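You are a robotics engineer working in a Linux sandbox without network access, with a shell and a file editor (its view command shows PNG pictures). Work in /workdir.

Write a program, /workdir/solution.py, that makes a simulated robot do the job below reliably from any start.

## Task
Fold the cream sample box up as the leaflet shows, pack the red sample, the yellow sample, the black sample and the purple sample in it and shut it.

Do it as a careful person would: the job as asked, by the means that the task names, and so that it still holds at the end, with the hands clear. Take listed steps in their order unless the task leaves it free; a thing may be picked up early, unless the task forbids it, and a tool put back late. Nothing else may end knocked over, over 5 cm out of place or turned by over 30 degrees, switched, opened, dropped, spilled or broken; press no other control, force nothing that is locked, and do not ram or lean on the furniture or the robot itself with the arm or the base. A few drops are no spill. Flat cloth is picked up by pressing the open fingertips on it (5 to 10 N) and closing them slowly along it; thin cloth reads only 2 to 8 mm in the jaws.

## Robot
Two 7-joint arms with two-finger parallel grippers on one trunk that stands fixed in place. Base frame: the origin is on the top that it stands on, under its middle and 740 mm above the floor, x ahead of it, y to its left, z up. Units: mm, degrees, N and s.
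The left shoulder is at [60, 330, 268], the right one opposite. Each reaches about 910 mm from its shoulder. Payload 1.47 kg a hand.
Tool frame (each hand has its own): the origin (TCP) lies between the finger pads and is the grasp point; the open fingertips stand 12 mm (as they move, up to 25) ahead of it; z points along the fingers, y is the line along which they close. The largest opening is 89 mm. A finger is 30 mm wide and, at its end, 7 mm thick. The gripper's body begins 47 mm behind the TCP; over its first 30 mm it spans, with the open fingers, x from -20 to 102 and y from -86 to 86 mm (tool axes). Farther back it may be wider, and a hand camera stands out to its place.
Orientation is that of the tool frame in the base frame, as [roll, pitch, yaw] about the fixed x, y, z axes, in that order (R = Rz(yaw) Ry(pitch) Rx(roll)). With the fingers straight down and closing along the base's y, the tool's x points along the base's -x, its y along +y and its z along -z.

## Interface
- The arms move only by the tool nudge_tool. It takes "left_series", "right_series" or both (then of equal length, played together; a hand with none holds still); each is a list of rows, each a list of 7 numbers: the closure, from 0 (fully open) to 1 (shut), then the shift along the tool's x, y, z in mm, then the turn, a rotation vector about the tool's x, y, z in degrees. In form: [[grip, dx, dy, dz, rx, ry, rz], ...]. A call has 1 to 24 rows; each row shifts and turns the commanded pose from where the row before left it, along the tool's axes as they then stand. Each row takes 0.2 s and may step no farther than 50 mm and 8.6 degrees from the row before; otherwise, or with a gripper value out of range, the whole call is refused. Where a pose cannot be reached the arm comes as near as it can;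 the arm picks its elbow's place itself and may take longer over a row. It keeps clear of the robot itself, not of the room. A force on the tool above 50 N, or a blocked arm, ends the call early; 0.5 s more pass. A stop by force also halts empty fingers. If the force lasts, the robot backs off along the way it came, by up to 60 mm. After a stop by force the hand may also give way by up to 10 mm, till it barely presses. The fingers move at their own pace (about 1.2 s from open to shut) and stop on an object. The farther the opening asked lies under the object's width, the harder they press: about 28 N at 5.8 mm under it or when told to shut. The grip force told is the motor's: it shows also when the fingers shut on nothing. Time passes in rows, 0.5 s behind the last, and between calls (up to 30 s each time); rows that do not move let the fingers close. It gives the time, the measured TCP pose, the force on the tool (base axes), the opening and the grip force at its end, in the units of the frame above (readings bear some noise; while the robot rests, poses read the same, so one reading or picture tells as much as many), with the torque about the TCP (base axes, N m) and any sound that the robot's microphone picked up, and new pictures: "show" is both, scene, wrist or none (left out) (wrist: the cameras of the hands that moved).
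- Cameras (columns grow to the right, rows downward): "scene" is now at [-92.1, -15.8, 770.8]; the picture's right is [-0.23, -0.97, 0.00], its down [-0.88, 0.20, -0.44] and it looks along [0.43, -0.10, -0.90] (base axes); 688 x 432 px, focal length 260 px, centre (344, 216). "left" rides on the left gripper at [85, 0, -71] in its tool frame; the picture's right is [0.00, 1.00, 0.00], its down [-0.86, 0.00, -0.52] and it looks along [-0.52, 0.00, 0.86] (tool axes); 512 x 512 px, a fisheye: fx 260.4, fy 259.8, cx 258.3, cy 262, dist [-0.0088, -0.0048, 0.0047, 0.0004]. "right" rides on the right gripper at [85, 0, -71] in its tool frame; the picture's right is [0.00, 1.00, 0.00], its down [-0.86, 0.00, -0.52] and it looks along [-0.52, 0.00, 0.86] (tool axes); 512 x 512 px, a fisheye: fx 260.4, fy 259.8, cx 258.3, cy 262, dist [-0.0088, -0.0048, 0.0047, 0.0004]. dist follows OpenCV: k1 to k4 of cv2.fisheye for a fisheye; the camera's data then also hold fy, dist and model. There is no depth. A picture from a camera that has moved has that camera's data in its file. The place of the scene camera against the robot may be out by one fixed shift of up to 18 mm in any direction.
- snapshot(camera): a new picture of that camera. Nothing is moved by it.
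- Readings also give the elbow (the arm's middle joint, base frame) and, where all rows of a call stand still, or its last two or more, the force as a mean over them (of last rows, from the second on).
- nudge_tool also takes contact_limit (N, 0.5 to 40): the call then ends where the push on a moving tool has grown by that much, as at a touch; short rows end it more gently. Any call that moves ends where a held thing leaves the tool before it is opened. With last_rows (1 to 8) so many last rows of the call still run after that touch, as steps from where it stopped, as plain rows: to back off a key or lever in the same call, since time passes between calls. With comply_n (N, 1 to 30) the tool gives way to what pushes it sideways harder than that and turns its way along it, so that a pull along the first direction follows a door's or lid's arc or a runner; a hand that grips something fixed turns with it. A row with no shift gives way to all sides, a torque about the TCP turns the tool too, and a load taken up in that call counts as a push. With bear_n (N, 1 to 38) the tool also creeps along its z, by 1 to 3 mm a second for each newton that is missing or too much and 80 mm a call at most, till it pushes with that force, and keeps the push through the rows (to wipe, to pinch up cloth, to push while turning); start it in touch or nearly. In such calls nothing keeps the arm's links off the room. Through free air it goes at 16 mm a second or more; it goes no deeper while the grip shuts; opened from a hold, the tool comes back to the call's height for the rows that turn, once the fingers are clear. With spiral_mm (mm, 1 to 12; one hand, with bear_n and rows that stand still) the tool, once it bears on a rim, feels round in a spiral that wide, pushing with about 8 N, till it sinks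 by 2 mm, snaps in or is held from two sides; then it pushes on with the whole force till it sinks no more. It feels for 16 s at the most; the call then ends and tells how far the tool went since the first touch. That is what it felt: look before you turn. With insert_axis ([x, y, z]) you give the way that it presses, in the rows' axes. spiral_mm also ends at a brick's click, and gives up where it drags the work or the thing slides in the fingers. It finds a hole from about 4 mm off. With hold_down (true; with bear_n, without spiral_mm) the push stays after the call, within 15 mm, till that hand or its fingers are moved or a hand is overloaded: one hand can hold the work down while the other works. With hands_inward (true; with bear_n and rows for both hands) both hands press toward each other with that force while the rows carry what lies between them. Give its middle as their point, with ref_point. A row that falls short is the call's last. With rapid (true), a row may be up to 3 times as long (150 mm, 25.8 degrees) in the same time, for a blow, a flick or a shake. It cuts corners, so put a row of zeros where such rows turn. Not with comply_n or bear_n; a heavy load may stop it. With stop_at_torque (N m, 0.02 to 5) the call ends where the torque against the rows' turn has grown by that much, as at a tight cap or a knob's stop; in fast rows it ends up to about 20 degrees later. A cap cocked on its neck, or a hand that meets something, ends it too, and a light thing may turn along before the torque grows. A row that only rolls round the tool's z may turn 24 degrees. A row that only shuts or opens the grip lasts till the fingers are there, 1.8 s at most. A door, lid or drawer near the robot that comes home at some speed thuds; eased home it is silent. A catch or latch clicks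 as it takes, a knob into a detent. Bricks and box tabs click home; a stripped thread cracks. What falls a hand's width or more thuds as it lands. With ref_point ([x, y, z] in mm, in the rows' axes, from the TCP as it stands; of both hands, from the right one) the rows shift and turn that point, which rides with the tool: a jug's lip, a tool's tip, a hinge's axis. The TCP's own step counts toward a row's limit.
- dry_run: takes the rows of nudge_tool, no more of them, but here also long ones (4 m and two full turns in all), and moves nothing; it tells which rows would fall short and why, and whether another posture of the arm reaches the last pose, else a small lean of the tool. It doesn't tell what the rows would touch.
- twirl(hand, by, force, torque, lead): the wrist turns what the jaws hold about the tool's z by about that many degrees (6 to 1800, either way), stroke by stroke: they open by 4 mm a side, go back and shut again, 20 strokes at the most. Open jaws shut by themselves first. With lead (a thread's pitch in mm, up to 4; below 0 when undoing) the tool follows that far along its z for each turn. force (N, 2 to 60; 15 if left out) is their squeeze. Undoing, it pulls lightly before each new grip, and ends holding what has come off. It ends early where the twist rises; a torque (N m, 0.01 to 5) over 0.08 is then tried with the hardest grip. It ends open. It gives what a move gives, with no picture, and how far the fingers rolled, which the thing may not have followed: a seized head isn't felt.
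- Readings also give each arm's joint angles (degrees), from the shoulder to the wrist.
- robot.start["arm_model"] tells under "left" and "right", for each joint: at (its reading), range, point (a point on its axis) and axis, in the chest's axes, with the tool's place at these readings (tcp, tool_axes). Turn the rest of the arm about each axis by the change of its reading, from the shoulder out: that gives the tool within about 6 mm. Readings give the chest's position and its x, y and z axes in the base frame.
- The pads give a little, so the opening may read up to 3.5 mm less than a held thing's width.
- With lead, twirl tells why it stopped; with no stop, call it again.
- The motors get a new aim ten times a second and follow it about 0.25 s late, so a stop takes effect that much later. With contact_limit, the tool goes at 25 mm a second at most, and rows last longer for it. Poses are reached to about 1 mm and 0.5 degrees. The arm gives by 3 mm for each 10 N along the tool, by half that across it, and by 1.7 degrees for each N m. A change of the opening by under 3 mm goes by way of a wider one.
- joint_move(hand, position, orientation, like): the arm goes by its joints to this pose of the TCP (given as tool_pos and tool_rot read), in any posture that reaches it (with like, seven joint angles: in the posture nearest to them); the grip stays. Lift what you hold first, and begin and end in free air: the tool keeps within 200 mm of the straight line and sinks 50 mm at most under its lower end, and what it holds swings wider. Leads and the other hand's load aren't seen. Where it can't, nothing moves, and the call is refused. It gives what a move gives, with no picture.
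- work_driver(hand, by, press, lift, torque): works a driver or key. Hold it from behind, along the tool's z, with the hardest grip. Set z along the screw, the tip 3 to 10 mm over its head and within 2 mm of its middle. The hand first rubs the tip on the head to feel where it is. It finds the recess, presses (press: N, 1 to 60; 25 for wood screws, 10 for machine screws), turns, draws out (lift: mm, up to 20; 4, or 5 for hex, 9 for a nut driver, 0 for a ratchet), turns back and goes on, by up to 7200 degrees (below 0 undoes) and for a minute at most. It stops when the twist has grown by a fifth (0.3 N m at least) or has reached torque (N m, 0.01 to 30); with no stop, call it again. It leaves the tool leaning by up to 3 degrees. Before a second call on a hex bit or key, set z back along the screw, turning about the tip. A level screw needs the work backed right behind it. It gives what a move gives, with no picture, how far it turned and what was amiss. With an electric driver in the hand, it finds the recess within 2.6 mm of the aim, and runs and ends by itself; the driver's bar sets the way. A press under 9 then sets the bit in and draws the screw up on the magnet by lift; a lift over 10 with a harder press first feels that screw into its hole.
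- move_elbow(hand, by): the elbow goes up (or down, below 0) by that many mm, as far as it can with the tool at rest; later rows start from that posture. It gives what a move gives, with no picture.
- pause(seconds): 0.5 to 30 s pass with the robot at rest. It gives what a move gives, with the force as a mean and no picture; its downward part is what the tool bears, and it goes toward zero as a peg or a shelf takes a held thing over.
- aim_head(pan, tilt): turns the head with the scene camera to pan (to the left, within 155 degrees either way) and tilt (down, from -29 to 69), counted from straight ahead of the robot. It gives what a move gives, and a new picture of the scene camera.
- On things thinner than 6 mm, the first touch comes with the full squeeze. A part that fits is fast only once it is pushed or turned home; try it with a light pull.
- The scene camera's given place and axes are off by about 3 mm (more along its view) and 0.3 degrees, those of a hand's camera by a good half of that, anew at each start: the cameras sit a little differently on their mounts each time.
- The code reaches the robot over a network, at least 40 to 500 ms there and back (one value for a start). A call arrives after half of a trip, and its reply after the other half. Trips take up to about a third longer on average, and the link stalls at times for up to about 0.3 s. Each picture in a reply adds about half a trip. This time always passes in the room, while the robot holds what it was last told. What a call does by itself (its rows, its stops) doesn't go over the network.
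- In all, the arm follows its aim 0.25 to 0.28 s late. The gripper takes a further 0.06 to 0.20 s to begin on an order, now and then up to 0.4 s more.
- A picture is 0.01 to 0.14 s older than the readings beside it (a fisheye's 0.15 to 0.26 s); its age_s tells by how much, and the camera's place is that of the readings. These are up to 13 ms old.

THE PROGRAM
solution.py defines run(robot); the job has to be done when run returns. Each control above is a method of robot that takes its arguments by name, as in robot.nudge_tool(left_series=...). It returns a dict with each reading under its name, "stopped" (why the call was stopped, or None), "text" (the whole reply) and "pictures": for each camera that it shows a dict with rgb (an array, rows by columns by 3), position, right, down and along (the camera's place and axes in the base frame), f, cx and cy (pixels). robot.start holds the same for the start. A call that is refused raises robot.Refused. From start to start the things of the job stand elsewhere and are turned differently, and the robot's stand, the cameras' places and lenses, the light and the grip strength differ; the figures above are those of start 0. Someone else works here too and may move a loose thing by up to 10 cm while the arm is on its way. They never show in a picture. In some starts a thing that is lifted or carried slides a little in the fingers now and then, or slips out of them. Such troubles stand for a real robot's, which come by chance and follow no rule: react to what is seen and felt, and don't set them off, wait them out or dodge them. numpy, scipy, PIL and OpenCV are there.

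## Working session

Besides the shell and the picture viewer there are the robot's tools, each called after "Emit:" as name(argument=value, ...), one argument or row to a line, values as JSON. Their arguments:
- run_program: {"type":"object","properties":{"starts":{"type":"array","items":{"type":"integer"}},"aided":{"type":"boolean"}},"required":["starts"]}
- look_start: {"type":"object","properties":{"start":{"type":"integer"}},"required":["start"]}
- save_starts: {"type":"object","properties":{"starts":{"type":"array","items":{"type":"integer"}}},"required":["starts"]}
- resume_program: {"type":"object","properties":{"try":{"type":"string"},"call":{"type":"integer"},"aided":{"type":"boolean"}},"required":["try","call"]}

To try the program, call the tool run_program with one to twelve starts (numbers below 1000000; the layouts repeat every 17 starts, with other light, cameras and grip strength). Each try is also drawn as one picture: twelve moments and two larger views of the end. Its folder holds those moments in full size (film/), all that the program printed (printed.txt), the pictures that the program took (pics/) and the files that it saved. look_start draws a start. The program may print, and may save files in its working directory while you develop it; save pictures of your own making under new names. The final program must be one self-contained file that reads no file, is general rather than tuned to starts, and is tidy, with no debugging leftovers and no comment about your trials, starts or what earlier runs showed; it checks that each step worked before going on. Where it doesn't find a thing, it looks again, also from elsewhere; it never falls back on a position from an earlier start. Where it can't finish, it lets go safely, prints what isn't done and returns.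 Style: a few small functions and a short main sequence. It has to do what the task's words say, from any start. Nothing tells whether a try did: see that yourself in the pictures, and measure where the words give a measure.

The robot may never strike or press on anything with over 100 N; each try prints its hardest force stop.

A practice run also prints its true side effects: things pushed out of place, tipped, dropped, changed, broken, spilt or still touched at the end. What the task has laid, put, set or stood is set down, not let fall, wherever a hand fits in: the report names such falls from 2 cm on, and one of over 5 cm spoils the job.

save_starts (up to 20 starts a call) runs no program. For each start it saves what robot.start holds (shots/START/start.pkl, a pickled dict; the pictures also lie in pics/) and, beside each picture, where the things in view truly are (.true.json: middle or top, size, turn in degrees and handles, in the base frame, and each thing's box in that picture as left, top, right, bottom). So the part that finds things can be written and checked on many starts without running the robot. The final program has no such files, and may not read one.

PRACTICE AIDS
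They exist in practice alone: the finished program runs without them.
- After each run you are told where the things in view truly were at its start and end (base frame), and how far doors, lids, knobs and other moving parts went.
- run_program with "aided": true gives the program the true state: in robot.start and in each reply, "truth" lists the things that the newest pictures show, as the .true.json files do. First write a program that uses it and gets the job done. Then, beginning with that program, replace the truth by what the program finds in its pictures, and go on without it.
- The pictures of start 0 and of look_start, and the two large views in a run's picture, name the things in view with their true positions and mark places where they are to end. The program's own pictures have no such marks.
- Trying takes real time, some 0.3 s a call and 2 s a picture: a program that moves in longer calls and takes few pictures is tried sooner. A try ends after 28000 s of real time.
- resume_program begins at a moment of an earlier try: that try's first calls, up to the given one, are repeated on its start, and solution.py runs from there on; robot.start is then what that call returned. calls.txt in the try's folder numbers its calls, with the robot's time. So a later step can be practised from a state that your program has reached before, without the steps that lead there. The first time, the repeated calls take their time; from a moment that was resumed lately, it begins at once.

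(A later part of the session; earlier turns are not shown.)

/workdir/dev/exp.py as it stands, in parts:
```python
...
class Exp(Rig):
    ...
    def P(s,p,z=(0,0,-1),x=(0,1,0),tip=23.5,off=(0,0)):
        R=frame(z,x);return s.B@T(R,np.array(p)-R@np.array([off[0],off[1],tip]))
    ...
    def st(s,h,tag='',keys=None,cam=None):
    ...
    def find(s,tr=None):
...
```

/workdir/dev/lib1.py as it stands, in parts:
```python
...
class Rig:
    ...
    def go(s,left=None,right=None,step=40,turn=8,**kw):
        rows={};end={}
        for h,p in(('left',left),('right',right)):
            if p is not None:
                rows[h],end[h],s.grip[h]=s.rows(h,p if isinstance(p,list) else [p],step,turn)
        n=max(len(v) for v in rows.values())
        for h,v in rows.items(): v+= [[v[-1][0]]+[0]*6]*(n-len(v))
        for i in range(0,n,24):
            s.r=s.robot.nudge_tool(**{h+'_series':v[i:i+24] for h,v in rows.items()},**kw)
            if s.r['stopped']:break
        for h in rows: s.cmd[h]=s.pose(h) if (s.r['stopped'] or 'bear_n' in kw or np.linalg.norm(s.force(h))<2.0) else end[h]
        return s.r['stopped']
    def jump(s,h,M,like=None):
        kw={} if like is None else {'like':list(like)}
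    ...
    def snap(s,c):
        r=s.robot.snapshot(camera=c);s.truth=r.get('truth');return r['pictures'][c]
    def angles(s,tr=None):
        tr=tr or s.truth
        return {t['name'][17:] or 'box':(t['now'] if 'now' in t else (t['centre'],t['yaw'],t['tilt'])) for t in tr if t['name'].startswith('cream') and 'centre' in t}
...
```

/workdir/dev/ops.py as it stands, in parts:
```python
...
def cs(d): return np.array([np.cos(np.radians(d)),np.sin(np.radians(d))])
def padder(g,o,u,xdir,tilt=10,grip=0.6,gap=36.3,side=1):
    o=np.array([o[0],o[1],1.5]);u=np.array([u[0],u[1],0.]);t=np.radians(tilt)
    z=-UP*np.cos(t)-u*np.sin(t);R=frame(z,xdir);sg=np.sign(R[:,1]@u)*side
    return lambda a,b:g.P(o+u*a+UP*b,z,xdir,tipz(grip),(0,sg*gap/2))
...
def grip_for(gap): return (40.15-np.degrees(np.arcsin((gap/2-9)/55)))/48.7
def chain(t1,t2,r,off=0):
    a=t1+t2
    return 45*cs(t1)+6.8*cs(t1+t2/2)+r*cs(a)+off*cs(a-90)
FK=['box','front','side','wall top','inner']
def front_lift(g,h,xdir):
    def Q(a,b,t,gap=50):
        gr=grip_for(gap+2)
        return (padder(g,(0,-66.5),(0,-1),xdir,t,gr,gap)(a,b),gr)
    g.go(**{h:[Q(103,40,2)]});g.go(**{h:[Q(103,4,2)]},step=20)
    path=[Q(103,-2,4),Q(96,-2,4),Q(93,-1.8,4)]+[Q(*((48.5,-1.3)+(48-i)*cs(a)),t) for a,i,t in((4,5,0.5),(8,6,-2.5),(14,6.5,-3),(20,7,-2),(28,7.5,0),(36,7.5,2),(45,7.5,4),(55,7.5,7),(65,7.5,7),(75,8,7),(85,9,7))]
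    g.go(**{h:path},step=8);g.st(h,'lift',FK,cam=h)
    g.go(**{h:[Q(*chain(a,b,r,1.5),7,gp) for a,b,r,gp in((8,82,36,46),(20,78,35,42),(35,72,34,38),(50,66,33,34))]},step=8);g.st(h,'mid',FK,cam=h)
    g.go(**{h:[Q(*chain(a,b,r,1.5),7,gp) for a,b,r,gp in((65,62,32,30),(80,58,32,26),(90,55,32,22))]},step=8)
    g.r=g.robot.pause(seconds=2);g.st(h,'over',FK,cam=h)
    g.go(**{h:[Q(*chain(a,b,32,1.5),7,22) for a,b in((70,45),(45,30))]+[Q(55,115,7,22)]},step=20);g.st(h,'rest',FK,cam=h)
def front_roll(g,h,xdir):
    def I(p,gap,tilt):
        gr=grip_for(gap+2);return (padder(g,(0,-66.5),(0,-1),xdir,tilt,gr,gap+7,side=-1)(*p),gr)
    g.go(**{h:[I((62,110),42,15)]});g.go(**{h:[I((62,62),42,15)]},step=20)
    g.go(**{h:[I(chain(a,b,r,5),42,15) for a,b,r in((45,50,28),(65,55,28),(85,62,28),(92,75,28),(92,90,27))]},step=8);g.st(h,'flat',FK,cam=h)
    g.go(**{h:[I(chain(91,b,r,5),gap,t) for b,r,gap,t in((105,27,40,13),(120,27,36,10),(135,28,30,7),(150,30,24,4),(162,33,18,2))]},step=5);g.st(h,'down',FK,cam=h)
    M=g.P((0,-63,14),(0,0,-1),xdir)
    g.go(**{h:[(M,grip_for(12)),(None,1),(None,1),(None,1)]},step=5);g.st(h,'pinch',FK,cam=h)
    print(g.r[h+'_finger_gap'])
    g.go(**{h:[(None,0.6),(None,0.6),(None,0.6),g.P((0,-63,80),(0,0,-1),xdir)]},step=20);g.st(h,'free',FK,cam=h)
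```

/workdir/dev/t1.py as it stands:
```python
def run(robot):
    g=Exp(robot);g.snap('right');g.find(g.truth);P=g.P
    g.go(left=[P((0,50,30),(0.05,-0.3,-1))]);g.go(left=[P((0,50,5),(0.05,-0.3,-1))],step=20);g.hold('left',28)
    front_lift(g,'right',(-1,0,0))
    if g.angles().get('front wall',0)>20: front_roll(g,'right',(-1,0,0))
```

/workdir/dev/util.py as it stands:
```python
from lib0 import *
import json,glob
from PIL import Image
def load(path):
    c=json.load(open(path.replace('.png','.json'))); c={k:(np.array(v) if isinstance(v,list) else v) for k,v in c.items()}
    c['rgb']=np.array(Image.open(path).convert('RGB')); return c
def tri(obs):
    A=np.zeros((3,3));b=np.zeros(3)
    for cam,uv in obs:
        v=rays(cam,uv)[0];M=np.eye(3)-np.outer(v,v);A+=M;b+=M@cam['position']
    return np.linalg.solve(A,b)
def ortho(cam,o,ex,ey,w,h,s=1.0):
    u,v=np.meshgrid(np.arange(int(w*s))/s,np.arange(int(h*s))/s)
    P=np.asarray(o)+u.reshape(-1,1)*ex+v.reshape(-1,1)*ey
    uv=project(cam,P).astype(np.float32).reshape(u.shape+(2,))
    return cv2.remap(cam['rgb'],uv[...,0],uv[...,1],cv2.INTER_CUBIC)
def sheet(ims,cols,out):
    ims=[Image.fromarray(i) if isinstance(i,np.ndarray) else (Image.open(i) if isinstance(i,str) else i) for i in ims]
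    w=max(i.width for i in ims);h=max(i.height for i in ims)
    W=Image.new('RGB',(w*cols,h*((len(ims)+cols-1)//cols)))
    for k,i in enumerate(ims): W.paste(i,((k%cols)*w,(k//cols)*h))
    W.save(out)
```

Emit:
resume_program(
  try="023_start7",
  call=102,
  aided=true,
)

```text
start 7: the program ran to its end; ended at 231 s after 15 calls; force stops 0; side effects: sample box is still touched; picture: runs/027_start7/film.png
truly, at the start (base frame, mm): cream sample box middle [163.0, 130.0, 2.0], turned -98.0 degrees; red sample middle [189.0, -238.0, 18.0], turned -11.0 degrees; cream sample box inside top [165.0, 130.0, 3.0], turned -98.0 degrees; yellow sample middle [264.0, -252.0, 18.0], turned -11.0 degrees; black sample middle [203.0, -163.0, 18.0], turned -11.0 degrees; purple sample middle [278.0, -177.0, 18.0], turned -11.0 degrees; blue work t-shirt middle [592.0, -533.0, 48.0], its own corners (two of the hem, then the upper outer ends) [[498.0, -541.0, 8.0], [602.0, -513.0, 6.0], [512.0, -662.0, 16.0], [523.0, -473.0, 5.0]], the middle of its top edge [703.0, -565.0, 8.0], 12% lying open; cream sample box lid flap middle [413.0, 94.0, 2.0], turned to 0.0 degrees (shut 90.0, open 0.0); cream sample box right lid wing middle [324.0, 8.0, 2.0], turned to 0.0 degrees (shut 90.0, open 0.0); cream sample box lid middle [335.0, 106.0, 2.0], turned to -0.0 degrees (shut 90.0, open 0.0); white laundry tub middle [600.0, -555.0, 45.0], turned -90.0 degrees; cream sample box left lid wing middle [351.0, 203.0, 2.0], turned to 0.0 degrees (shut 90.0, open 0.0); cream sample box right back ear middle [236.0, 10.0, 2.0], turned to 0.0 degrees (shut 90.0, open 0.0); cream sample box back wall middle [252.0, 118.0, 2.0], turned to -0.0 degrees (shut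 90.0, open 0.0); cream sample box left back ear middle [266.0, 225.0, 2.0], turned to 0.0 degrees (shut 90.0, open 0.0); folded blue work t-shirt middle [189.0, -564.0, 29.0], turned -89.0 degrees
truly, at the end (base frame, mm): cream sample box middle [303.0, 66.0, 1.0], turned -95.0 degrees; red sample middle [189.0, -238.0, 18.0], turned -11.0 degrees; cream sample box inside top [305.0, 66.0, 3.0], turned -95.0 degrees; yellow sample middle [264.0, -252.0, 18.0], turned -11.0 degrees; black sample middle [203.0, -163.0, 18.0], turned -11.0 degrees; purple sample middle [278.0, -177.0, 18.0], turned -11.0 degrees; cream sample box back wall middle [392.0, 59.0, 2.0], turned to 1.1 degrees (shut 90.0, open 0.0); cream sample box left side middle [310.0, 155.0, 24.0], turned to 84.1 degrees (shut 90.0, open 0.0); cream sample box left back ear middle [396.0, 161.0, 22.0], turned to -30.9 degrees (shut 90.0, open 0.0); cream sample box right side middle [296.0, -22.0, 24.0], turned to 85.3 degrees (shut 90.0, open 0.0); cream sample box right back ear middle [380.0, -41.0, 23.0], turned to -28.3 degrees (shut 90.0, open 0.0); cream sample box inner wall middle [175.0, 76.0, 34.0], turned to 36.0 degrees (shut 90.0, open 0.0); cream sample box lid middle [476.0, 52.0, 3.0], turned to -0.3 degrees (shut 90.0, open 0.0); cream sample box wall top middle [190.0, 75.0, 14.0], turned to 6.3 degrees (shut 90.0, open 0.0); cream sample box left front ear middle [239.0, 132.0, 27.0], turned to 79.1 degrees (shut 90.0, open 0.0); cream sample box right front ear middle [231.0, 11.0, 26.0], turned to 81.2 degrees (shut 90.0, open 0.0)
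truly, parts that move: cream sample box lid flap turns from 90 (shut) to 0 (open) degrees: 0 at the start, 0 to 0 on the way, 0 at the end; cream sample box right lid wing turns from 90 (shut) to 0 (open) degrees: 0 at the start, 0 to 0.1 on the way, 0.1 at the end; cream sample box lid turns from 90 (shut) to 0 (open) degrees: -0 at the start, -0.3 to -0 on the way, -0.3 at the end; cream sample box left lid wing turns from 90 (shut) to 0 (open) degrees: 0 at the start, 0 to 0.1 on the way, 0.1 at the end; cream sample box right back ear turns from 90 (shut) to 0 (open) degrees: 0 at the start, -28.3 to 0 on the way, -28.3 at the end; cream sample box back wall turns from 90 (shut) to 0 (open) degrees: -0 at the start, -0 to 3.9 on the way, 1.1 at the end; cream sample box left back ear turns from 90 (shut) to 0 (open) degrees: 0 at the start, -30.9 to 0 on the way, -30.9 at the end; cream sample box right side turns from 90 (shut) to 0 (open) degrees: 82.7 at the start, 82.7 to 85.8 on the way, 85.3 at the end
lift r [ -1.  -94.6  43.7] e [-1.  -0.9  2.9] F [-0.8 -1.9  2.2] b=([303.0, 66.0, 1.0], -95.0, 0) fw=1.5 iw=69.8 lfe=79.0 ls=81.3 rfe=81.1 rs=82.7 wt=15.6 
mid r [  0.3 -66.7  75.3] e [ 0.4 -0.2 -0.5] F [ 0.6 -2.3 -0.2] b=([303.0, 66.0, 6.0], -95.0, 4) fw=31.8 iw=69.2 lfe=79.0 ls=85.9 rfe=81.1 rs=85.8 wt=18.9 
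over r [ -0.2 -25.9  74.5] e [0. 0. 0.] F [-0.  -0.7  0.4] b=([303.0, 66.0, 1.0], -95.0, 0) fw=14.6 iw=36.0 lfe=79.1 ls=84.1 rfe=81.2 rs=85.3 wt=6.3 
rest r [  -1.  -111.6  119.1] e [0. 0. 0.] F [-0.   0.4  0. ] b=([303.0, 66.0, 1.0], -95.0, 0) iw=36.0 lfe=79.1 ls=84.1 rfe=81.2 rs=85.3 wt=6.3
```

```bash
cd /workdir; grep -E "STOP=[^N]|click|sound|short" $(ls -d runs/* | tail -1)/log.txt
```

```text
(no output)
```

```bash
cd /workdir/dev; python3 - <<'E'
s=open('ops.py').read()
a=s.index('def front_lift');b=s.index('def front_roll')
s=s[:a]+'''def front_lift(g,h,xdir):
    def Q(a,b,t,gap=50):
        gr=grip_for(gap+2)
        return (padder(g,(0,-66.5),(0,-1),xdir,t,gr,gap)(a,b),gr)
    g.go(**{h:[Q(103,40,2)]});g.go(**{h:[Q(103,4,2)]},step=20)
    path=[Q(103,-2,4),Q(96,-2,4),Q(93,-1.8,4)]+[Q(*((48.5,-1.3)+(48-i)*cs(a)),t) for a,i,t in((4,5,0.5),(8,6,-2.5),(14,6.5,-3),(20,7,-2),(28,7.5,0),(36,7.5,2),(45,7.5,4),(55,7.5,7),(65,7.5,7),(75,8,7))]
    path+=[Q(55,30,7),Q(54,15,7),Q(53,5,7)]
    g.go(**{h:path},step=9);g.st(h,'lift',FK,cam=h)
    g.go(**{h:[Q(*(r*cs(a)),7,gp) for a,r,gp in((7,49,50),(14,47,50),(22,46,50),(32,45,46),(42,44,42))]},step=8);g.st(h,'mid',FK,cam=h)
    g.go(**{h:[Q(*(r*cs(a)),7,gp) for a,r,gp in((52,43,38),(62,42,34),(72,41,30),(82,40,30),(92,39,30))]},step=8)
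    g.r=g.robot.pause(seconds=2);g.st(h,'over',FK,cam=h)
    g.go(**{h:[Q(35,39,7,40),Q(60,45,7,50),Q(70,115,7,50)]},step=20);g.st(h,'rest',FK,cam=h)
'''+s[b:]
open('ops.py','w').write(s)
E
sed -i "s/if g.angles().get('front wall',0)>20/if g.angles().get('left side',0)>20/; s/P((0,50,/P((0,42,/g" t1.py
./mk
```

```text
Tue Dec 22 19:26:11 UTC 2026
```

Emit:
resume_program(
  try="023_start7",
  call=102,
  aided=true,
)

```text
start 7: the program ran to its end; ended at 247 s after 25 calls; force stops 1, the hardest at 50 N; side effects: sample box is still touched; picture: runs/028_start7/film.png
truly, at the start (base frame, mm): cream sample box middle [163.0, 130.0, 2.0], turned -98.0 degrees; red sample middle [189.0, -238.0, 18.0], turned -11.0 degrees; cream sample box inside top [165.0, 130.0, 3.0], turned -98.0 degrees; yellow sample middle [264.0, -252.0, 18.0], turned -11.0 degrees; black sample middle [203.0, -163.0, 18.0], turned -11.0 degrees; purple sample middle [278.0, -177.0, 18.0], turned -11.0 degrees; blue work t-shirt middle [592.0, -533.0, 48.0], its own corners (two of the hem, then the upper outer ends) [[498.0, -541.0, 8.0], [602.0, -513.0, 6.0], [512.0, -662.0, 16.0], [523.0, -473.0, 5.0]], the middle of its top edge [703.0, -565.0, 8.0], 12% lying open; cream sample box lid flap middle [413.0, 94.0, 2.0], turned to 0.0 degrees (shut 90.0, open 0.0); cream sample box right lid wing middle [324.0, 8.0, 2.0], turned to 0.0 degrees (shut 90.0, open 0.0); cream sample box lid middle [335.0, 106.0, 2.0], turned to -0.0 degrees (shut 90.0, open 0.0); white laundry tub middle [600.0, -555.0, 45.0], turned -90.0 degrees; cream sample box left lid wing middle [351.0, 203.0, 2.0], turned to 0.0 degrees (shut 90.0, open 0.0); cream sample box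 right back ear middle [236.0, 10.0, 2.0], turned to 0.0 degrees (shut 90.0, open 0.0); cream sample box back wall middle [252.0, 118.0, 2.0], turned to -0.0 degrees (shut 90.0, open 0.0); cream sample box left back ear middle [266.0, 225.0, 2.0], turned to 0.0 degrees (shut 90.0, open 0.0); folded blue work t-shirt middle [189.0, -564.0, 29.0], turned -89.0 degrees
truly, at the end (base frame, mm): cream sample box middle [375.0, 59.0, 2.0], turned -94.0 degrees; red sample middle [189.0, -238.0, 18.0], turned -11.0 degrees; cream sample box inside top [377.0, 59.0, 3.0], turned -94.0 degrees; yellow sample middle [264.0, -252.0, 18.0], turned -11.0 degrees; black sample middle [203.0, -163.0, 18.0], turned -11.0 degrees; purple sample middle [278.0, -177.0, 18.0], turned -11.0 degrees; cream sample box front wall middle [286.0, 66.0, 2.0], turned to -0.0 degrees (shut 90.0, open 0.0); cream sample box left front ear middle [311.0, 126.0, 28.0], turned to 78.4 degrees (shut 90.0, open 0.0); cream sample box right front ear middle [303.0, 3.0, 27.0], turned to 80.6 degrees (shut 90.0, open 0.0); cream sample box left side middle [382.0, 149.0, 24.0], turned to 81.3 degrees (shut 90.0, open 0.0); cream sample box inner wall middle [237.0, 69.0, 11.0], turned to 18.3 degrees (shut 90.0, open 0.0); cream sample box right side middle [368.0, -30.0, 24.0], turned to 82.7 degrees (shut 90.0, open 0.0); cream sample box wall top middle [260.0, 68.0, 2.0], turned to 5.3 degrees (shut 90.0, open 0.0); cream sample box back wall middle [464.0, 53.0, 2.0], turned to 0.0 degrees (shut 90.0, open 0.0); cream sample box left back ear middle [467.0, 155.0, 22.0], turned to -30.8 degrees (shut 90.0, open 0.0); cream sample box right back ear middle [453.0, -48.0, 22.0], turned to -28.3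 degrees (shut 90.0, open 0.0)
truly, parts that move: cream sample box lid flap turns from 90 (shut) to 0 (open) degrees: 0 at the start, 0 to 0 on the way, 0 at the end; cream sample box right lid wing turns from 90 (shut) to 0 (open) degrees: 0 at the start, 0 to 0.1 on the way, 0.1 at the end; cream sample box lid turns from 90 (shut) to 0 (open) degrees: -0 at the start, -0 to -0 on the way, -0 at the end; cream sample box left lid wing turns from 90 (shut) to 0 (open) degrees: 0 at the start, 0 to 0.1 on the way, 0.1 at the end; cream sample box right back ear turns from 90 (shut) to 0 (open) degrees: 0 at the start, -28.3 to 0 on the way, -28.3 at the end; cream sample box back wall turns from 90 (shut) to 0 (open) degrees: -0 at the start, -0 to 0.5 on the way, 0 at the end; cream sample box left back ear turns from 90 (shut) to 0 (open) degrees: 0 at the start, -30.9 to 0 on the way, -30.8 at the end; cream sample box right side turns from 90 (shut) to 0 (open) degrees: 82.7 at the start, 82.7 to 82.7 on the way, 82.7 at the end
lift r [  -3.  -110.2   20.3] e [0. 0. 0.] F [ 0.4  0.6 -1.6] b=([330.0, 64.0, 2.0], -95.0, 0) fw=0.0 iw=18.4 lfe=78.8 ls=81.3 rfe=80.9 rs=82.7 wt=5.7 stopped in row 18 (left hand): the force on the tool passed its limit at 50 N (the reading
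mid r [ -2.  -77.8  35.3] e [0. 0. 0.] F [ 0.2 -1.2  0.5] b=([349.0, 63.0, 2.0], -94.0, 0) fw=5.3 iw=30.0 lfe=78.7 ls=81.3 rfe=80.8 rs=82.7 wt=11.0 
over r [ -0.  -50.4  43.1] e [-0.1 -0.5 -0.1] F [ 0.1  0.2 -0.3] b=([375.0, 59.0, 2.0], -94.0, 0) fw=7.2 iw=36.5 lfe=78.4 ls=81.3 rfe=80.6 rs=82.7 wt=14.4 
rest r [  -0.4 -112.4  118.2] e [0. 0. 0.] F [-0.2  0.6  0.6] b=([375.0, 59.0, 2.0], -94.0, 0) fw=0.1 iw=25.1 lfe=78.4 ls=81.3 rfe=80.6 rs=82.7 wt=8.2 
flat r [  0.5 -56.5  48.8] e [0. 0. 0.] F [-0.9  0.2  0.3] b=([375.0, 59.0, 2.0], -94.0, 0) fw=0.1 iw=25.1 lfe=78.4 ls=81.3 rfe=80.6 rs=82.7 wt=8.2 
down r [ -0.3 -56.9  18.6] e [0. 0. 0.] F [ 0.3  0.5 -0.7] b=([375.0, 59.0, 2.0], -94.0, 0) fw=-0.0 iw=19.1 lfe=78.4 ls=81.3 rfe=80.6 rs=82.7 wt=5.3 
pinch r [  0.2 -63.   14.2] e [0. 0. 0.] F [ 0.2 -0.3  0.3] b=([375.0, 59.0, 2.0], -94.0, 0) fw=-0.0 iw=17.0 lfe=78.4 ls=81.3 rfe=80.6 rs=82.7 wt=4.6 
0.0
free r [ -0.4 -63.1  79.1] e [0. 0. 0.] F [ 0.1 -0.5 -0.4] b=([375.0, 59.0, 2.0], -94.0, 0) fw=-0.0 iw=18.3 lfe=78.4 ls=81.3 rfe=80.6 rs=82.7 wt=5.3
```

```bash
cd /workdir; grep -E "STOP=[^N]|click|sound|short" $(ls -d runs/* | tail -1)/log.txt
```

```text
#7 nudge_tool {'right_series': 18} t=220.2 STOP=stopped in row 18 (left hand): the force on the tool passed its limit at 50 N (the readings are from after the stop); the commanded pose is now the measured one
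```

```bash
cd /workdir/dev
python3 - <<'E'
s=open('ops.py').read()
a=s.index('def front_lift');b=s.index('def front_roll')
s=s[:a]+'''def front_lift(g,h,xdir):
    def Q(a,b,t,gap=50):
        gr=grip_for(gap+2) if gap>3 else 1
        return (padder(g,(0,-66.5),(0,-1),xdir,t,gr,gap)(a,b),gr)
    g.go(**{h:[Q(103,40,2)]});g.go(**{h:[Q(103,4,2)]},step=20)
    path=[Q(103,-2,4),Q(96,-2,4),Q(93,-1.8,4)]+[Q(*((48.5,-1.3)+(48-i)*cs(a)),t) for a,i,t in((4,5,0.5),(8,6,-2.5),(14,6.5,-3),(20,7,-2),(28,7.5,0),(36,7.5,2),(45,7.5,4),(55,7.5,6),(65,7,7))]
    g.go(**{h:path},step=9);g.st(h,'pass1',FK,cam=h)
    g.go(**{h:[Q(80,42,7),Q(100,30,7),Q(102,1,7)]},step=20);g.st(h,'back',FK,cam=h)
    g.go(**{h:[Q(49.5+47*cs(a)[0]+d,47*cs(a)[1]-m,7) for a,m,d in((14,10,0),(25,11,0),(35,12,0),(45,13,0),(55,14,0),(65,15,1),(75,17,2),(85,20,3))]},step=10);g.st(h,'pass2',FK,cam=h)
    g.go(**{h:[Q(53,22,4,25),Q(52.5,22,0,3),(None,1),(None,1)]},step=10);g.st(h,'pinched',FK,cam=h)
    g.go(**{h:[Q(*(chain(a,0,0)*0+45*cs(a)+6.8*cs(a+20-a/6)+19*cs(90+t)+(1.5-1.5*cs(a)[0],0)),-t,3) for a,t in zip(np.linspace(8,92,9),np.linspace(0,12,9))]},step=10)
    g.r=g.robot.pause(seconds=2);g.st(h,'over',FK,cam=h)
    g.go(**{h:[Q(30,75,0,40),Q(50,80,7,50),Q(50,115,7,50)]},step=15);g.st(h,'rest',FK,cam=h)
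'''+s[b:]
s=s.replace("def front_roll(g,h,xdir):","def front_roll(g,h,xdir):\n    if g.angles().get('front wall',50)<20:return")
open('ops.py','w').write(s)
s=open('lib1.py').read()
s=s.replace("        return s.r['stopped']\n    def jump","        if s.r['stopped'] and 'passed its limit' in s.r['stopped']: raise RuntimeError(s.r['stopped'])\n        return s.r['stopped']\n    def jump")
open('lib1.py','w').write(s)
E
./mk
```

```text
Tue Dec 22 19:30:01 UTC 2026
```

Emit:
resume_program(
  try="023_start7",
  call=102,
  aided=true,
)

```text
start 7: the program ran to its end; ended at 253 s after 29 calls; force stops 0; side effects: sample box is still touched; picture: runs/029_start7/film.png
truly, at the start (base frame, mm): cream sample box middle [163.0, 130.0, 2.0], turned -98.0 degrees; red sample middle [189.0, -238.0, 18.0], turned -11.0 degrees; cream sample box inside top [165.0, 130.0, 3.0], turned -98.0 degrees; yellow sample middle [264.0, -252.0, 18.0], turned -11.0 degrees; black sample middle [203.0, -163.0, 18.0], turned -11.0 degrees; purple sample middle [278.0, -177.0, 18.0], turned -11.0 degrees; blue work t-shirt middle [592.0, -533.0, 48.0], its own corners (two of the hem, then the upper outer ends) [[498.0, -541.0, 8.0], [602.0, -513.0, 6.0], [512.0, -662.0, 16.0], [523.0, -473.0, 5.0]], the middle of its top edge [703.0, -565.0, 8.0], 12% lying open; cream sample box lid flap middle [413.0, 94.0, 2.0], turned to 0.0 degrees (shut 90.0, open 0.0); cream sample box right lid wing middle [324.0, 8.0, 2.0], turned to 0.0 degrees (shut 90.0, open 0.0); cream sample box lid middle [335.0, 106.0, 2.0], turned to -0.0 degrees (shut 90.0, open 0.0); white laundry tub middle [600.0, -555.0, 45.0], turned -90.0 degrees; cream sample box left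 lid wing middle [351.0, 203.0, 2.0], turned to 0.0 degrees (shut 90.0, open 0.0); cream sample box right back ear middle [236.0, 10.0, 2.0], turned to 0.0 degrees (shut 90.0, open 0.0); cream sample box back wall middle [252.0, 118.0, 2.0], turned to -0.0 degrees (shut 90.0, open 0.0); cream sample box left back ear middle [266.0, 225.0, 2.0], turned to 0.0 degrees (shut 90.0, open 0.0); folded blue work t-shirt middle [189.0, -564.0, 29.0], turned -89.0 degrees
truly, at the end (base frame, mm): cream sample box middle [302.0, 66.0, 1.0], turned -94.0 degrees; red sample middle [189.0, -238.0, 18.0], turned -11.0 degrees; cream sample box inside top [304.0, 66.0, 3.0], turned -94.0 degrees; yellow sample middle [264.0, -252.0, 18.0], turned -11.0 degrees; black sample middle [203.0, -163.0, 18.0], turned -11.0 degrees; purple sample middle [278.0, -177.0, 18.0], turned -11.0 degrees; cream sample box inner wall middle [226.0, 72.0, 55.0], turned to 65.4 degrees (shut 90.0, open 0.0); cream sample box back wall middle [391.0, 59.0, 2.0], turned to 0.8 degrees (shut 90.0, open 0.0); cream sample box wall top middle [207.0, 73.0, 40.0], turned to 30.5 degrees (shut 90.0, open 0.0); cream sample box front wall middle [222.0, 72.0, 19.0], turned to 51.5 degrees (shut 90.0, open 0.0); cream sample box left front ear middle [241.0, 130.0, 26.0], turned to 84.6 degrees (shut 90.0, open 0.0); cream sample box right front ear middle [232.0, 12.0, 25.0], turned to 85.5 degrees (shut 90.0, open 0.0); cream sample box left side middle [309.0, 153.0, 24.0], turned to 86.7 degrees (shut 90.0, open 0.0); cream sample box right side middle [295.0, -21.0, 24.0], turned to 87.8 degrees (shut 90.0, open 0.0); cream sample box left back ear middle [395.0, 160.0, 23.0], turned to -30.7 degrees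 (shut 90.0, open 0.0); cream sample box right back ear middle [380.0, -40.0, 23.0], turned to -28.4 degrees (shut 90.0, open 0.0)
truly, parts that move: cream sample box lid flap turns from 90 (shut) to 0 (open) degrees: 0 at the start, 0 to 0 on the way, 0 at the end; cream sample box right lid wing turns from 90 (shut) to 0 (open) degrees: 0 at the start, 0 to 0.1 on the way, 0.1 at the end; cream sample box lid turns from 90 (shut) to 0 (open) degrees: -0 at the start, -0.3 to -0 on the way, -0.3 at the end; cream sample box left lid wing turns from 90 (shut) to 0 (open) degrees: 0 at the start, 0 to 0.1 on the way, 0.1 at the end; cream sample box right back ear turns from 90 (shut) to 0 (open) degrees: 0 at the start, -28.4 to 0 on the way, -28.4 at the end; cream sample box back wall turns from 90 (shut) to 0 (open) degrees: -0 at the start, -0 to 3 on the way, 0.8 at the end; cream sample box left back ear turns from 90 (shut) to 0 (open) degrees: 0 at the start, -30.9 to 0 on the way, -30.7 at the end; cream sample box right side turns from 90 (shut) to 0 (open) degrees: 82.7 at the start, 82.7 to 87.8 on the way, 87.8 at the end
pass1 r [  -0.8 -111.7   41.3] e [-0.8 -4.   2.2] F [ 2.3 -9.4  6.7] b=([303.0, 67.0, 1.0], -95.0, 0) fw=-0.1 iw=32.6 lfe=79.0 ls=81.3 rfe=81.1 rs=82.7 wt=25.3 
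back r [  -1.4 -142.7    4.7] e [0. 0. 0.] F [0.  0.  0.2] b=([303.0, 67.0, 1.0], -95.0, 0) fw=-0.1 iw=11.4 lfe=79.0 ls=81.3 rfe=81.1 rs=82.7 wt=7.5 
pass2 r [   0.1 -100.6   30.9] e [ 0.2 -2.5  0.7] F [ 0.4 -3.9  2.5] b=([303.0, 67.0, 1.0], -95.0, 0) fw=9.3 iw=33.7 lfe=79.0 ls=81.3 rfe=81.1 rs=82.7 wt=28.3 
pinched r [   0.5 -114.4   25. ] e [0.5 2.7 0.7] F [-0.2  4.   1.6] b=([303.0, 67.0, 1.0], -95.0, 0) fw=8.1 iw=48.5 lfe=79.0 ls=81.3 rfe=81.1 rs=82.7 wt=31.4 
over r [  1.7 -63.2  71.9] e [ 1.6 -2.9 -0.4] F [ 1.2 -2.7 -2.2] b=([303.0, 66.0, 5.0], -94.0, 3) fw=83.9 iw=8.3 lfe=88.7 ls=85.0 rfe=88.7 rs=85.0 wt=7.7 
rest r [  0.8 -92.9 118.5] e [0. 0. 0.] F [-0.5  0.8  0.2] b=([302.0, 66.0, 1.0], -94.0, 0) fw=44.9 iw=21.2 lfe=81.8 ls=85.0 rs=85.0 wt=13.5 
flat r [  0.3 -55.6  51.9] e [0.3 0.8 3.2] F [ 1.1 -0.9  4.8] b=([302.0, 66.0, 1.0], -94.0, 0) fw=90.8 iw=46.1 lfe=93.1 ls=82.9 rfe=92.8 rs=83.5 wt=32.4 
down r [ -2.2 -55.5  25.3] e [-2.   1.5  7. ] F [-0.9 -1.1 11.9] b=([302.0, 66.0, 1.0], -94.0, 0) fw=90.3 iw=103.9 lfe=91.3 ls=86.5 rfe=91.3 rs=86.5 wt=52.8 
pinch r [ -1.7 -60.9  18.7] e [-1.6  2.   4.7] F [0.3 0.  8.8] b=([302.0, 66.0, 1.0], -94.0, 0) fw=90.6 iw=120.3 lfe=90.0 ls=87.8 rfe=90.0 rs=87.8 wt=59.1 
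9.4
free r [  0.7 -61.9  79.9] e [0. 0. 0.] F [-0.3 -0.6  1. ] b=([302.0, 66.0, 1.0], -94.0, 0) fw=51.5 iw=65.4 lfe=84.6 ls=86.7 rfe=85.5 rs=87.8 wt=30.5
```

```bash
cd /workdir; grep -E "STOP=[^N]|click|sound|short" $(ls -d runs/* | tail -1)/log.txt
```

```text
(no output)
```

```bash
cd /workdir/dev; sed -n 117,124p ../runs/029_start7/calls.txt
python3 - <<'E'
s=open('ops.py').read()
b=s.index('def front_roll')
s=s[:b]+'''def front_roll(g,h,xdir):
    def I(a,b,gap,tilt):
        gr=grip_for(gap+2);return (padder(g,(0,-66.5),(0,-1),xdir,tilt,gr,gap+7,side=-1)(a,b),gr)
    g.go(**{h:[I(62,110,20,12)]});g.go(**{h:[I(60,50,20,12)]},step=20)
    g.go(**{h:[I(a,b,20,12) for a,b in((30,52),(10,57),(-3,60),(-10,58),(-14,52))]},step=8);g.st(h,'flat',FK,cam=h)
    g.go(**{h:[I(-15,44,20,8),I(-15,36,20,4)]},step=4);g.st(h,'press',FK,cam=h)
    g.go(**{h:[I(-15,28,17,2),I(-14,20,14,0)]},step=4);g.st(h,'down',FK,cam=h)
    g.go(**{h:[I(-12,14,10,0),I(-12,10,10,0)]},step=3);g.st(h,'light',FK,cam=h)
    g.go(**{h:[I(-12,6,10,0),(None,1),(None,1),(None,1)]},step=3);g.st(h,'pinch',FK,cam=h)
    print(g.r[h+'_finger_gap'])
    g.go(**{h:[(None,0.6),(None,0.6),(None,0.6),g.P((0,-63,80),(0,0,-1),xdir)]},step=20);g.st(h,'free',FK,cam=h)
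'''
open('ops.py','w').write(s)
E
cat > t1.py <<'E'
def run(robot):
    g=Exp(robot);g.snap('right');g.find(g.truth);P=g.P
    g.grip['right']=grip_for(52)
    front_roll(g,'right',(-1,0,0))
E
./mk
```

```text
117 230.0 s nudge_tool
118 232.7 s pause
119 233.1 s snapshot
120 235.4 s nudge_tool
121 235.7 s snapshot
122 237.2 s nudge_tool
123 238.6 s nudge_tool
124 242.4 s nudge_tool
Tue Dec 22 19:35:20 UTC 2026
```

Emit:
resume_program(
  try="029_start7",
  call=121,
  aided=true,
)

```text
start 7: the program ran to its end; ended at 261 s after 15 calls; force stops 0; side effects: sample box is still touched; sample box inner is still touched; picture: runs/030_start7/film.png
truly, at the start (base frame, mm): cream sample box middle [163.0, 130.0, 2.0], turned -98.0 degrees; red sample middle [189.0, -238.0, 18.0], turned -11.0 degrees; cream sample box inside top [165.0, 130.0, 3.0], turned -98.0 degrees; yellow sample middle [264.0, -252.0, 18.0], turned -11.0 degrees; black sample middle [203.0, -163.0, 18.0], turned -11.0 degrees; purple sample middle [278.0, -177.0, 18.0], turned -11.0 degrees; blue work t-shirt middle [592.0, -533.0, 48.0], its own corners (two of the hem, then the upper outer ends) [[498.0, -541.0, 8.0], [602.0, -513.0, 6.0], [512.0, -662.0, 16.0], [523.0, -473.0, 5.0]], the middle of its top edge [703.0, -565.0, 8.0], 12% lying open; cream sample box lid flap middle [413.0, 94.0, 2.0], turned to 0.0 degrees (shut 90.0, open 0.0); cream sample box right lid wing middle [324.0, 8.0, 2.0], turned to 0.0 degrees (shut 90.0, open 0.0); cream sample box lid middle [335.0, 106.0, 2.0], turned to -0.0 degrees (shut 90.0, open 0.0); white laundry tub middle [600.0, -555.0, 45.0], turned -90.0 degrees; cream sample box left lid wing middle [351.0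, 203.0, 2.0], turned to 0.0 degrees (shut 90.0, open 0.0); cream sample box right back ear middle [236.0, 10.0, 2.0], turned to 0.0 degrees (shut 90.0, open 0.0); cream sample box back wall middle [252.0, 118.0, 2.0], turned to -0.0 degrees (shut 90.0, open 0.0); cream sample box left back ear middle [266.0, 225.0, 2.0], turned to 0.0 degrees (shut 90.0, open 0.0); folded blue work t-shirt middle [189.0, -564.0, 29.0], turned -89.0 degrees
truly, at the end (base frame, mm): cream sample box middle [302.0, 66.0, 1.0], turned -94.0 degrees; red sample middle [189.0, -238.0, 18.0], turned -11.0 degrees; cream sample box inside top [304.0, 66.0, 3.0], turned -94.0 degrees; yellow sample middle [264.0, -252.0, 18.0], turned -11.0 degrees; black sample middle [203.0, -163.0, 18.0], turned -11.0 degrees; purple sample middle [278.0, -177.0, 18.0], turned -11.0 degrees; cream sample box inner wall middle [218.0, 72.0, 68.0], turned to 34.0 degrees (shut 90.0, open 0.0); cream sample box back wall middle [391.0, 59.0, 2.0], turned to 0.8 degrees (shut 90.0, open 0.0); cream sample box wall top middle [212.0, 73.0, 44.0], turned to 16.5 degrees (shut 90.0, open 0.0); cream sample box front wall middle [224.0, 72.0, 21.0], turned to 58.8 degrees (shut 90.0, open 0.0); cream sample box left front ear middle [241.0, 132.0, 27.0], turned to 83.4 degrees (shut 90.0, open 0.0); cream sample box right front ear middle [232.0, 10.0, 27.0], turned to 84.6 degrees (shut 90.0, open 0.0); cream sample box left side middle [309.0, 155.0, 24.0], turned to 82.7 degrees (shut 90.0, open 0.0); cream sample box right side middle [295.0, -23.0, 24.0], turned to 83.5 degrees (shut 90.0, open 0.0); cream sample box left back ear middle [395.0, 161.0, 22.0], turned to -30.7 degrees (shut 90.0, open 0.0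); cream sample box right back ear middle [380.0, -42.0, 22.0], turned to -28.4 degrees (shut 90.0, open 0.0)
truly, parts that move: cream sample box lid flap turns from 90 (shut) to 0 (open) degrees: 0 at the start, 0 to 0 on the way, 0 at the end; cream sample box right lid wing turns from 90 (shut) to 0 (open) degrees: 0 at the start, 0 to 0.1 on the way, 0.1 at the end; cream sample box lid turns from 90 (shut) to 0 (open) degrees: -0 at the start, -0.3 to -0 on the way, -0.3 at the end; cream sample box left lid wing turns from 90 (shut) to 0 (open) degrees: 0 at the start, 0 to 0.1 on the way, 0.1 at the end; cream sample box right back ear turns from 90 (shut) to 0 (open) degrees: 0 at the start, -28.4 to 0 on the way, -28.4 at the end; cream sample box back wall turns from 90 (shut) to 0 (open) degrees: -0 at the start, -0 to 3 on the way, 0.8 at the end; cream sample box left back ear turns from 90 (shut) to 0 (open) degrees: 0 at the start, -30.9 to 0 on the way, -30.7 at the end; cream sample box right side turns from 90 (shut) to 0 (open) degrees: 82.7 at the start, 82.7 to 85 on the way, 83.5 at the end
flat r [ -1.9 -64.6  55.5] e [-1.9  1.3  3.4] F [ 1.7 -0.5  7.7] b=([302.0, 66.0, 1.0], -94.0, 0) fw=90.7 iw=33.2 lfe=92.2 ls=82.8 rfe=91.9 rs=83.5 wt=24.9 
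press r [ -4.  -62.3  44.2] e [-3.8  2.6  6.2] F [ 0.4 -0.6  9.5] b=([302.0, 66.0, 1.0], -94.0, 0) fw=87.3 iw=39.6 lfe=89.1 ls=82.8 rfe=89.1 rs=83.5 wt=27.7 
down r [ -4.7 -61.9  44.9] e [0. 0. 0.] F [ 1.5 -2.7  3.9] b=([302.0, 66.0, 1.0], -94.0, 0) fw=90.7 iw=27.8 lfe=91.9 ls=82.8 rfe=91.6 rs=83.5 wt=20.6 stopped in row 2 (right hand): the held thing left the tool; the commanded pose is now the
light r [ -4.2 -59.9  18. ] e [-3.9  2.9  5.1] F [-3.1 -0.5 10.6] b=([302.0, 66.0, 1.0], -94.0, 0) fw=87.9 iw=54.8 lfe=89.8 ls=82.8 rfe=89.4 rs=83.5 wt=34.1 
pinch r [ -3.8 -60.3  13.6] e [-3.6  2.5  4.7] F [-4.   0.6  9.6] b=([302.0, 66.0, 1.0], -94.0, 0) fw=87.4 iw=61.2 lfe=89.1 ls=82.8 rfe=89.2 rs=83.5 wt=34.1 
34.9
free r [  0.4 -63.1  78.4] e [0. 0. 0.] F [ 1.3 -0.2  0.8] b=([302.0, 66.0, 1.0], -94.0, 0) fw=79.7 iw=41.6 lfe=87.7 ls=82.7 rfe=87.8 rs=83.5 wt=21.7
```

```bash
cd /workdir; grep -E "STOP=[^N]|click|sound|short" $(ls -d runs/* | tail -1)/log.txt
```

```text
#8 nudge_tool {'right_series': 4} t=245.8 STOP=stopped in row 2 (right hand): the held thing left the tool; the commanded pose is now the measured one
```

```bash
cd /workdir; python3 - <<'E'
import sys,glob;sys.path.insert(0,'dev')
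from util import *
f=sorted(glob.glob('runs/030_start7/pics/*right.png'))[-6:]
sheet([Image.open(x).crop((60,180,460,460)).resize((560,392)) for x in f],3,'/tmp/a.png')
E
grep -A2 '^#' runs/030_start7/log.txt | grep '^    r' | cut -c1-100
```

```text
    r [156.4, 77.8, 133.1] [167.9, 0.0, 85.7] F[-0.6, 0.4, -0.1] g18.8 q[53.7, -2.4, 27.9, 136.9, -1
    r [157.7, 75.8, 73.1] [168.0, 0.1, 85.7] F[0.1, -0.4, -1.0] g18.8 q[53.3, 6.2, 27.1, 139.4, -25.
    r [233.2, 73.1, 78.5] [167.8, -0.1, 85.5] F[-0.6, -1.7, 7.7] g19.9 q[47.4, 7.7, 22.9, 136.8, -25
    r [238.8, 74.6, 67.6] [175.6, -0.4, 85.6] F[-0.6, -0.4, 9.5] g23.3 q[47.6, 10.0, 19.5, 135.5, -1
    r [239.5, 75.3, 68.3] [176.2, -0.4, 85.6] F[-2.8, -1.3, 3.9] g24.9 q[47.2, 10.2, 19.8, 135.1, -1
    r [242.8, 74.4, 41.5] [179.5, -0.7, 85.8] F[-0.3, 3.1, 10.6] g34.2 q[45.2, 14.7, 19.9, 134.9, -1
    r [242.3, 74.1, 37.1] [179.5, -0.7, 85.9] F[0.9, 3.9, 9.6] g34.9 q[45.4, 15.4, 19.7, 135.0, -10.
    r [239.4, 70.4, 101.9] [179.9, 0.1, 85.9] F[-0.3, -1.3, 0.8] g35.9 q[43.3, 5.7, 22.7, 133.5, -3.
```

View /tmp/a.png

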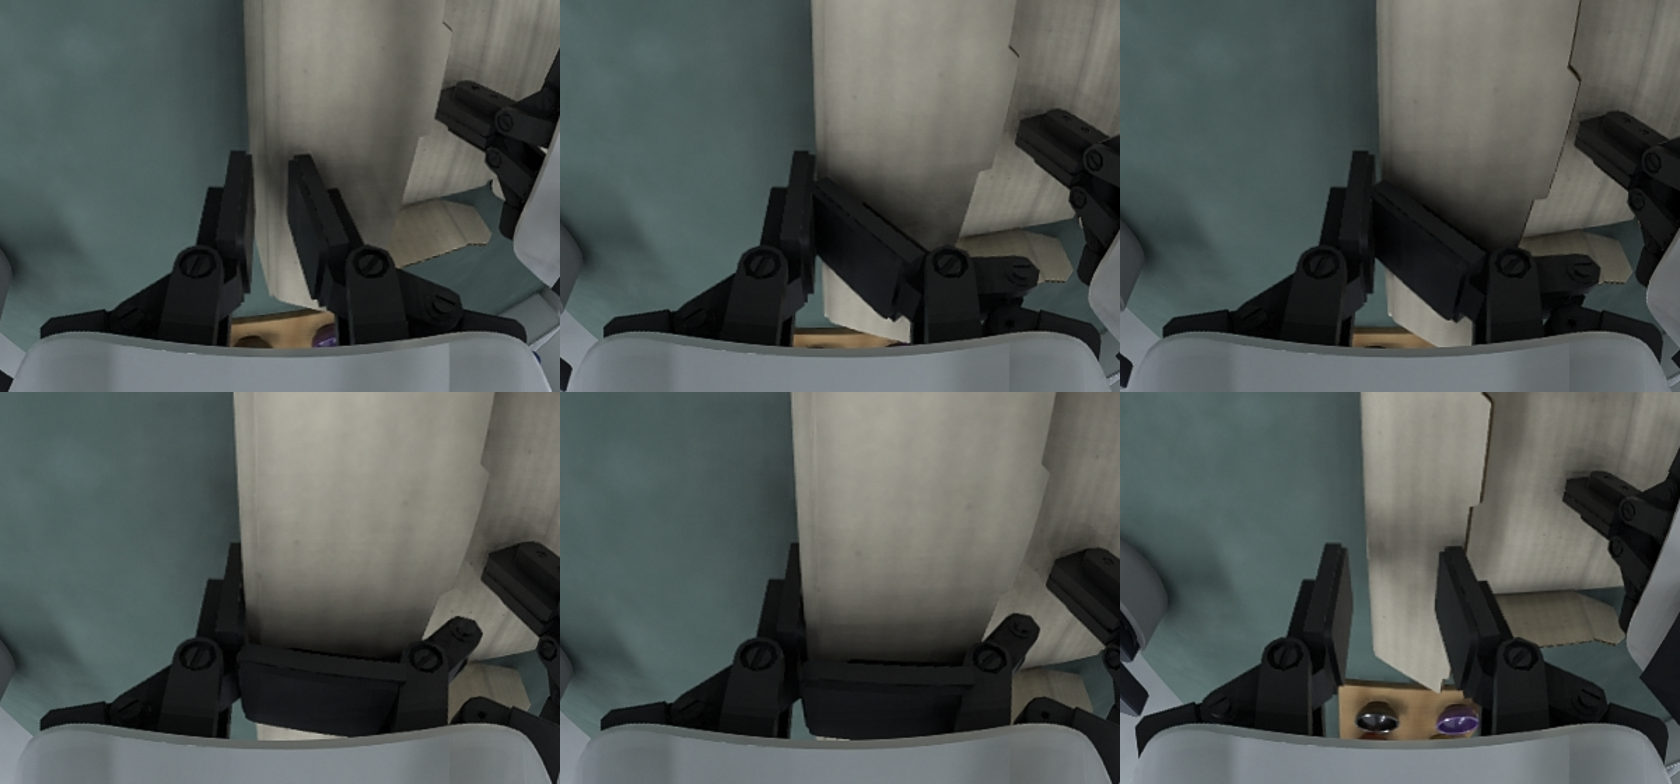

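```bash
cd /workdir/dev
python3 - <<'E'
s=open('ops.py').read()
b=s.index('def front_roll')
s=s[:b]+'''def front_crease(g,h,xdir):
    C=lambda a,b:(padder(g,(0,-66.5),(0,-1),xdir,12,1,0)(a,b),1)
    g.go(**{h:[C(62,110),(None,1),(None,1)]});g.go(**{h:[C(62,50)]},step=20)
    g.go(**{h:[C(a,b) for a,b in((32,52),(12,60),(-4,61),(-12,56))]},step=9);g.st(h,'flat',FK,cam=h)
    g.go(**{h:[C(-13,50),C(-14,41)]},step=4);g.r=g.robot.pause(seconds=2);g.st(h,'press',FK,cam=h)
    g.go(**{h:[C(-13,60),C(15,75),C(30,85)]},step=15);g.st(h,'rest',FK,cam=h)
def front_roll(g,h,xdir):
    def I(p,gap,tilt):
        gr=grip_for(gap+2);return (padder(g,(0,-66.5),(0,-1),xdir,tilt,gr,gap+7,side=-1)(*p),gr)
    g.go(**{h:[I((35,80),40,15),I((25,68),40,15)]},step=15)
    g.go(**{h:[I(chain(a,b,r,5),40,15) for a,b,r in((65,70,28),(85,75,28),(92,90,27))]},step=8);g.st(h,'flat',FK,cam=h)
    g.go(**{h:[I(chain(91,b,r,5),gap,t) for b,r,gap,t in((105,27,40,13),(120,27,36,10),(135,28,30,7),(150,30,24,4),(162,33,17,2))]},step=5);g.st(h,'down',FK,cam=h)
    g.go(**{h:[(g.P((0,-63,12),(0,0,-1),xdir),grip_for(11)),(None,grip_for(11)),(None,grip_for(11))]},step=5);g.st(h,'light',FK,cam=h);print(g.r[h+'_finger_gap'])
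    g.go(**{h:[(g.P((0,-63,6),(0,0,-1),xdir),grip_for(7)),(None,grip_for(7)),(None,grip_for(7))]},step=3);g.st(h,'pinch',FK,cam=h);print(g.r[h+'_finger_gap'])
    g.go(**{h:[(None,0.6),(None,0.6),(None,0.6),g.P((0,-63,80),(0,0,-1),xdir)]},step=20);g.st(h,'free',FK,cam=h)
'''
open('ops.py','w').write(s)
E
cat > t1.py <<'E'
def run(robot):
    g=Exp(robot);g.snap('right');g.find(g.truth);P=g.P
    g.grip['right']=grip_for(52)
    front_crease(g,'right',(-1,0,0))
    front_roll(g,'right',(-1,0,0))
E
./mk
```

```text
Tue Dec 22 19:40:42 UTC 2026
```

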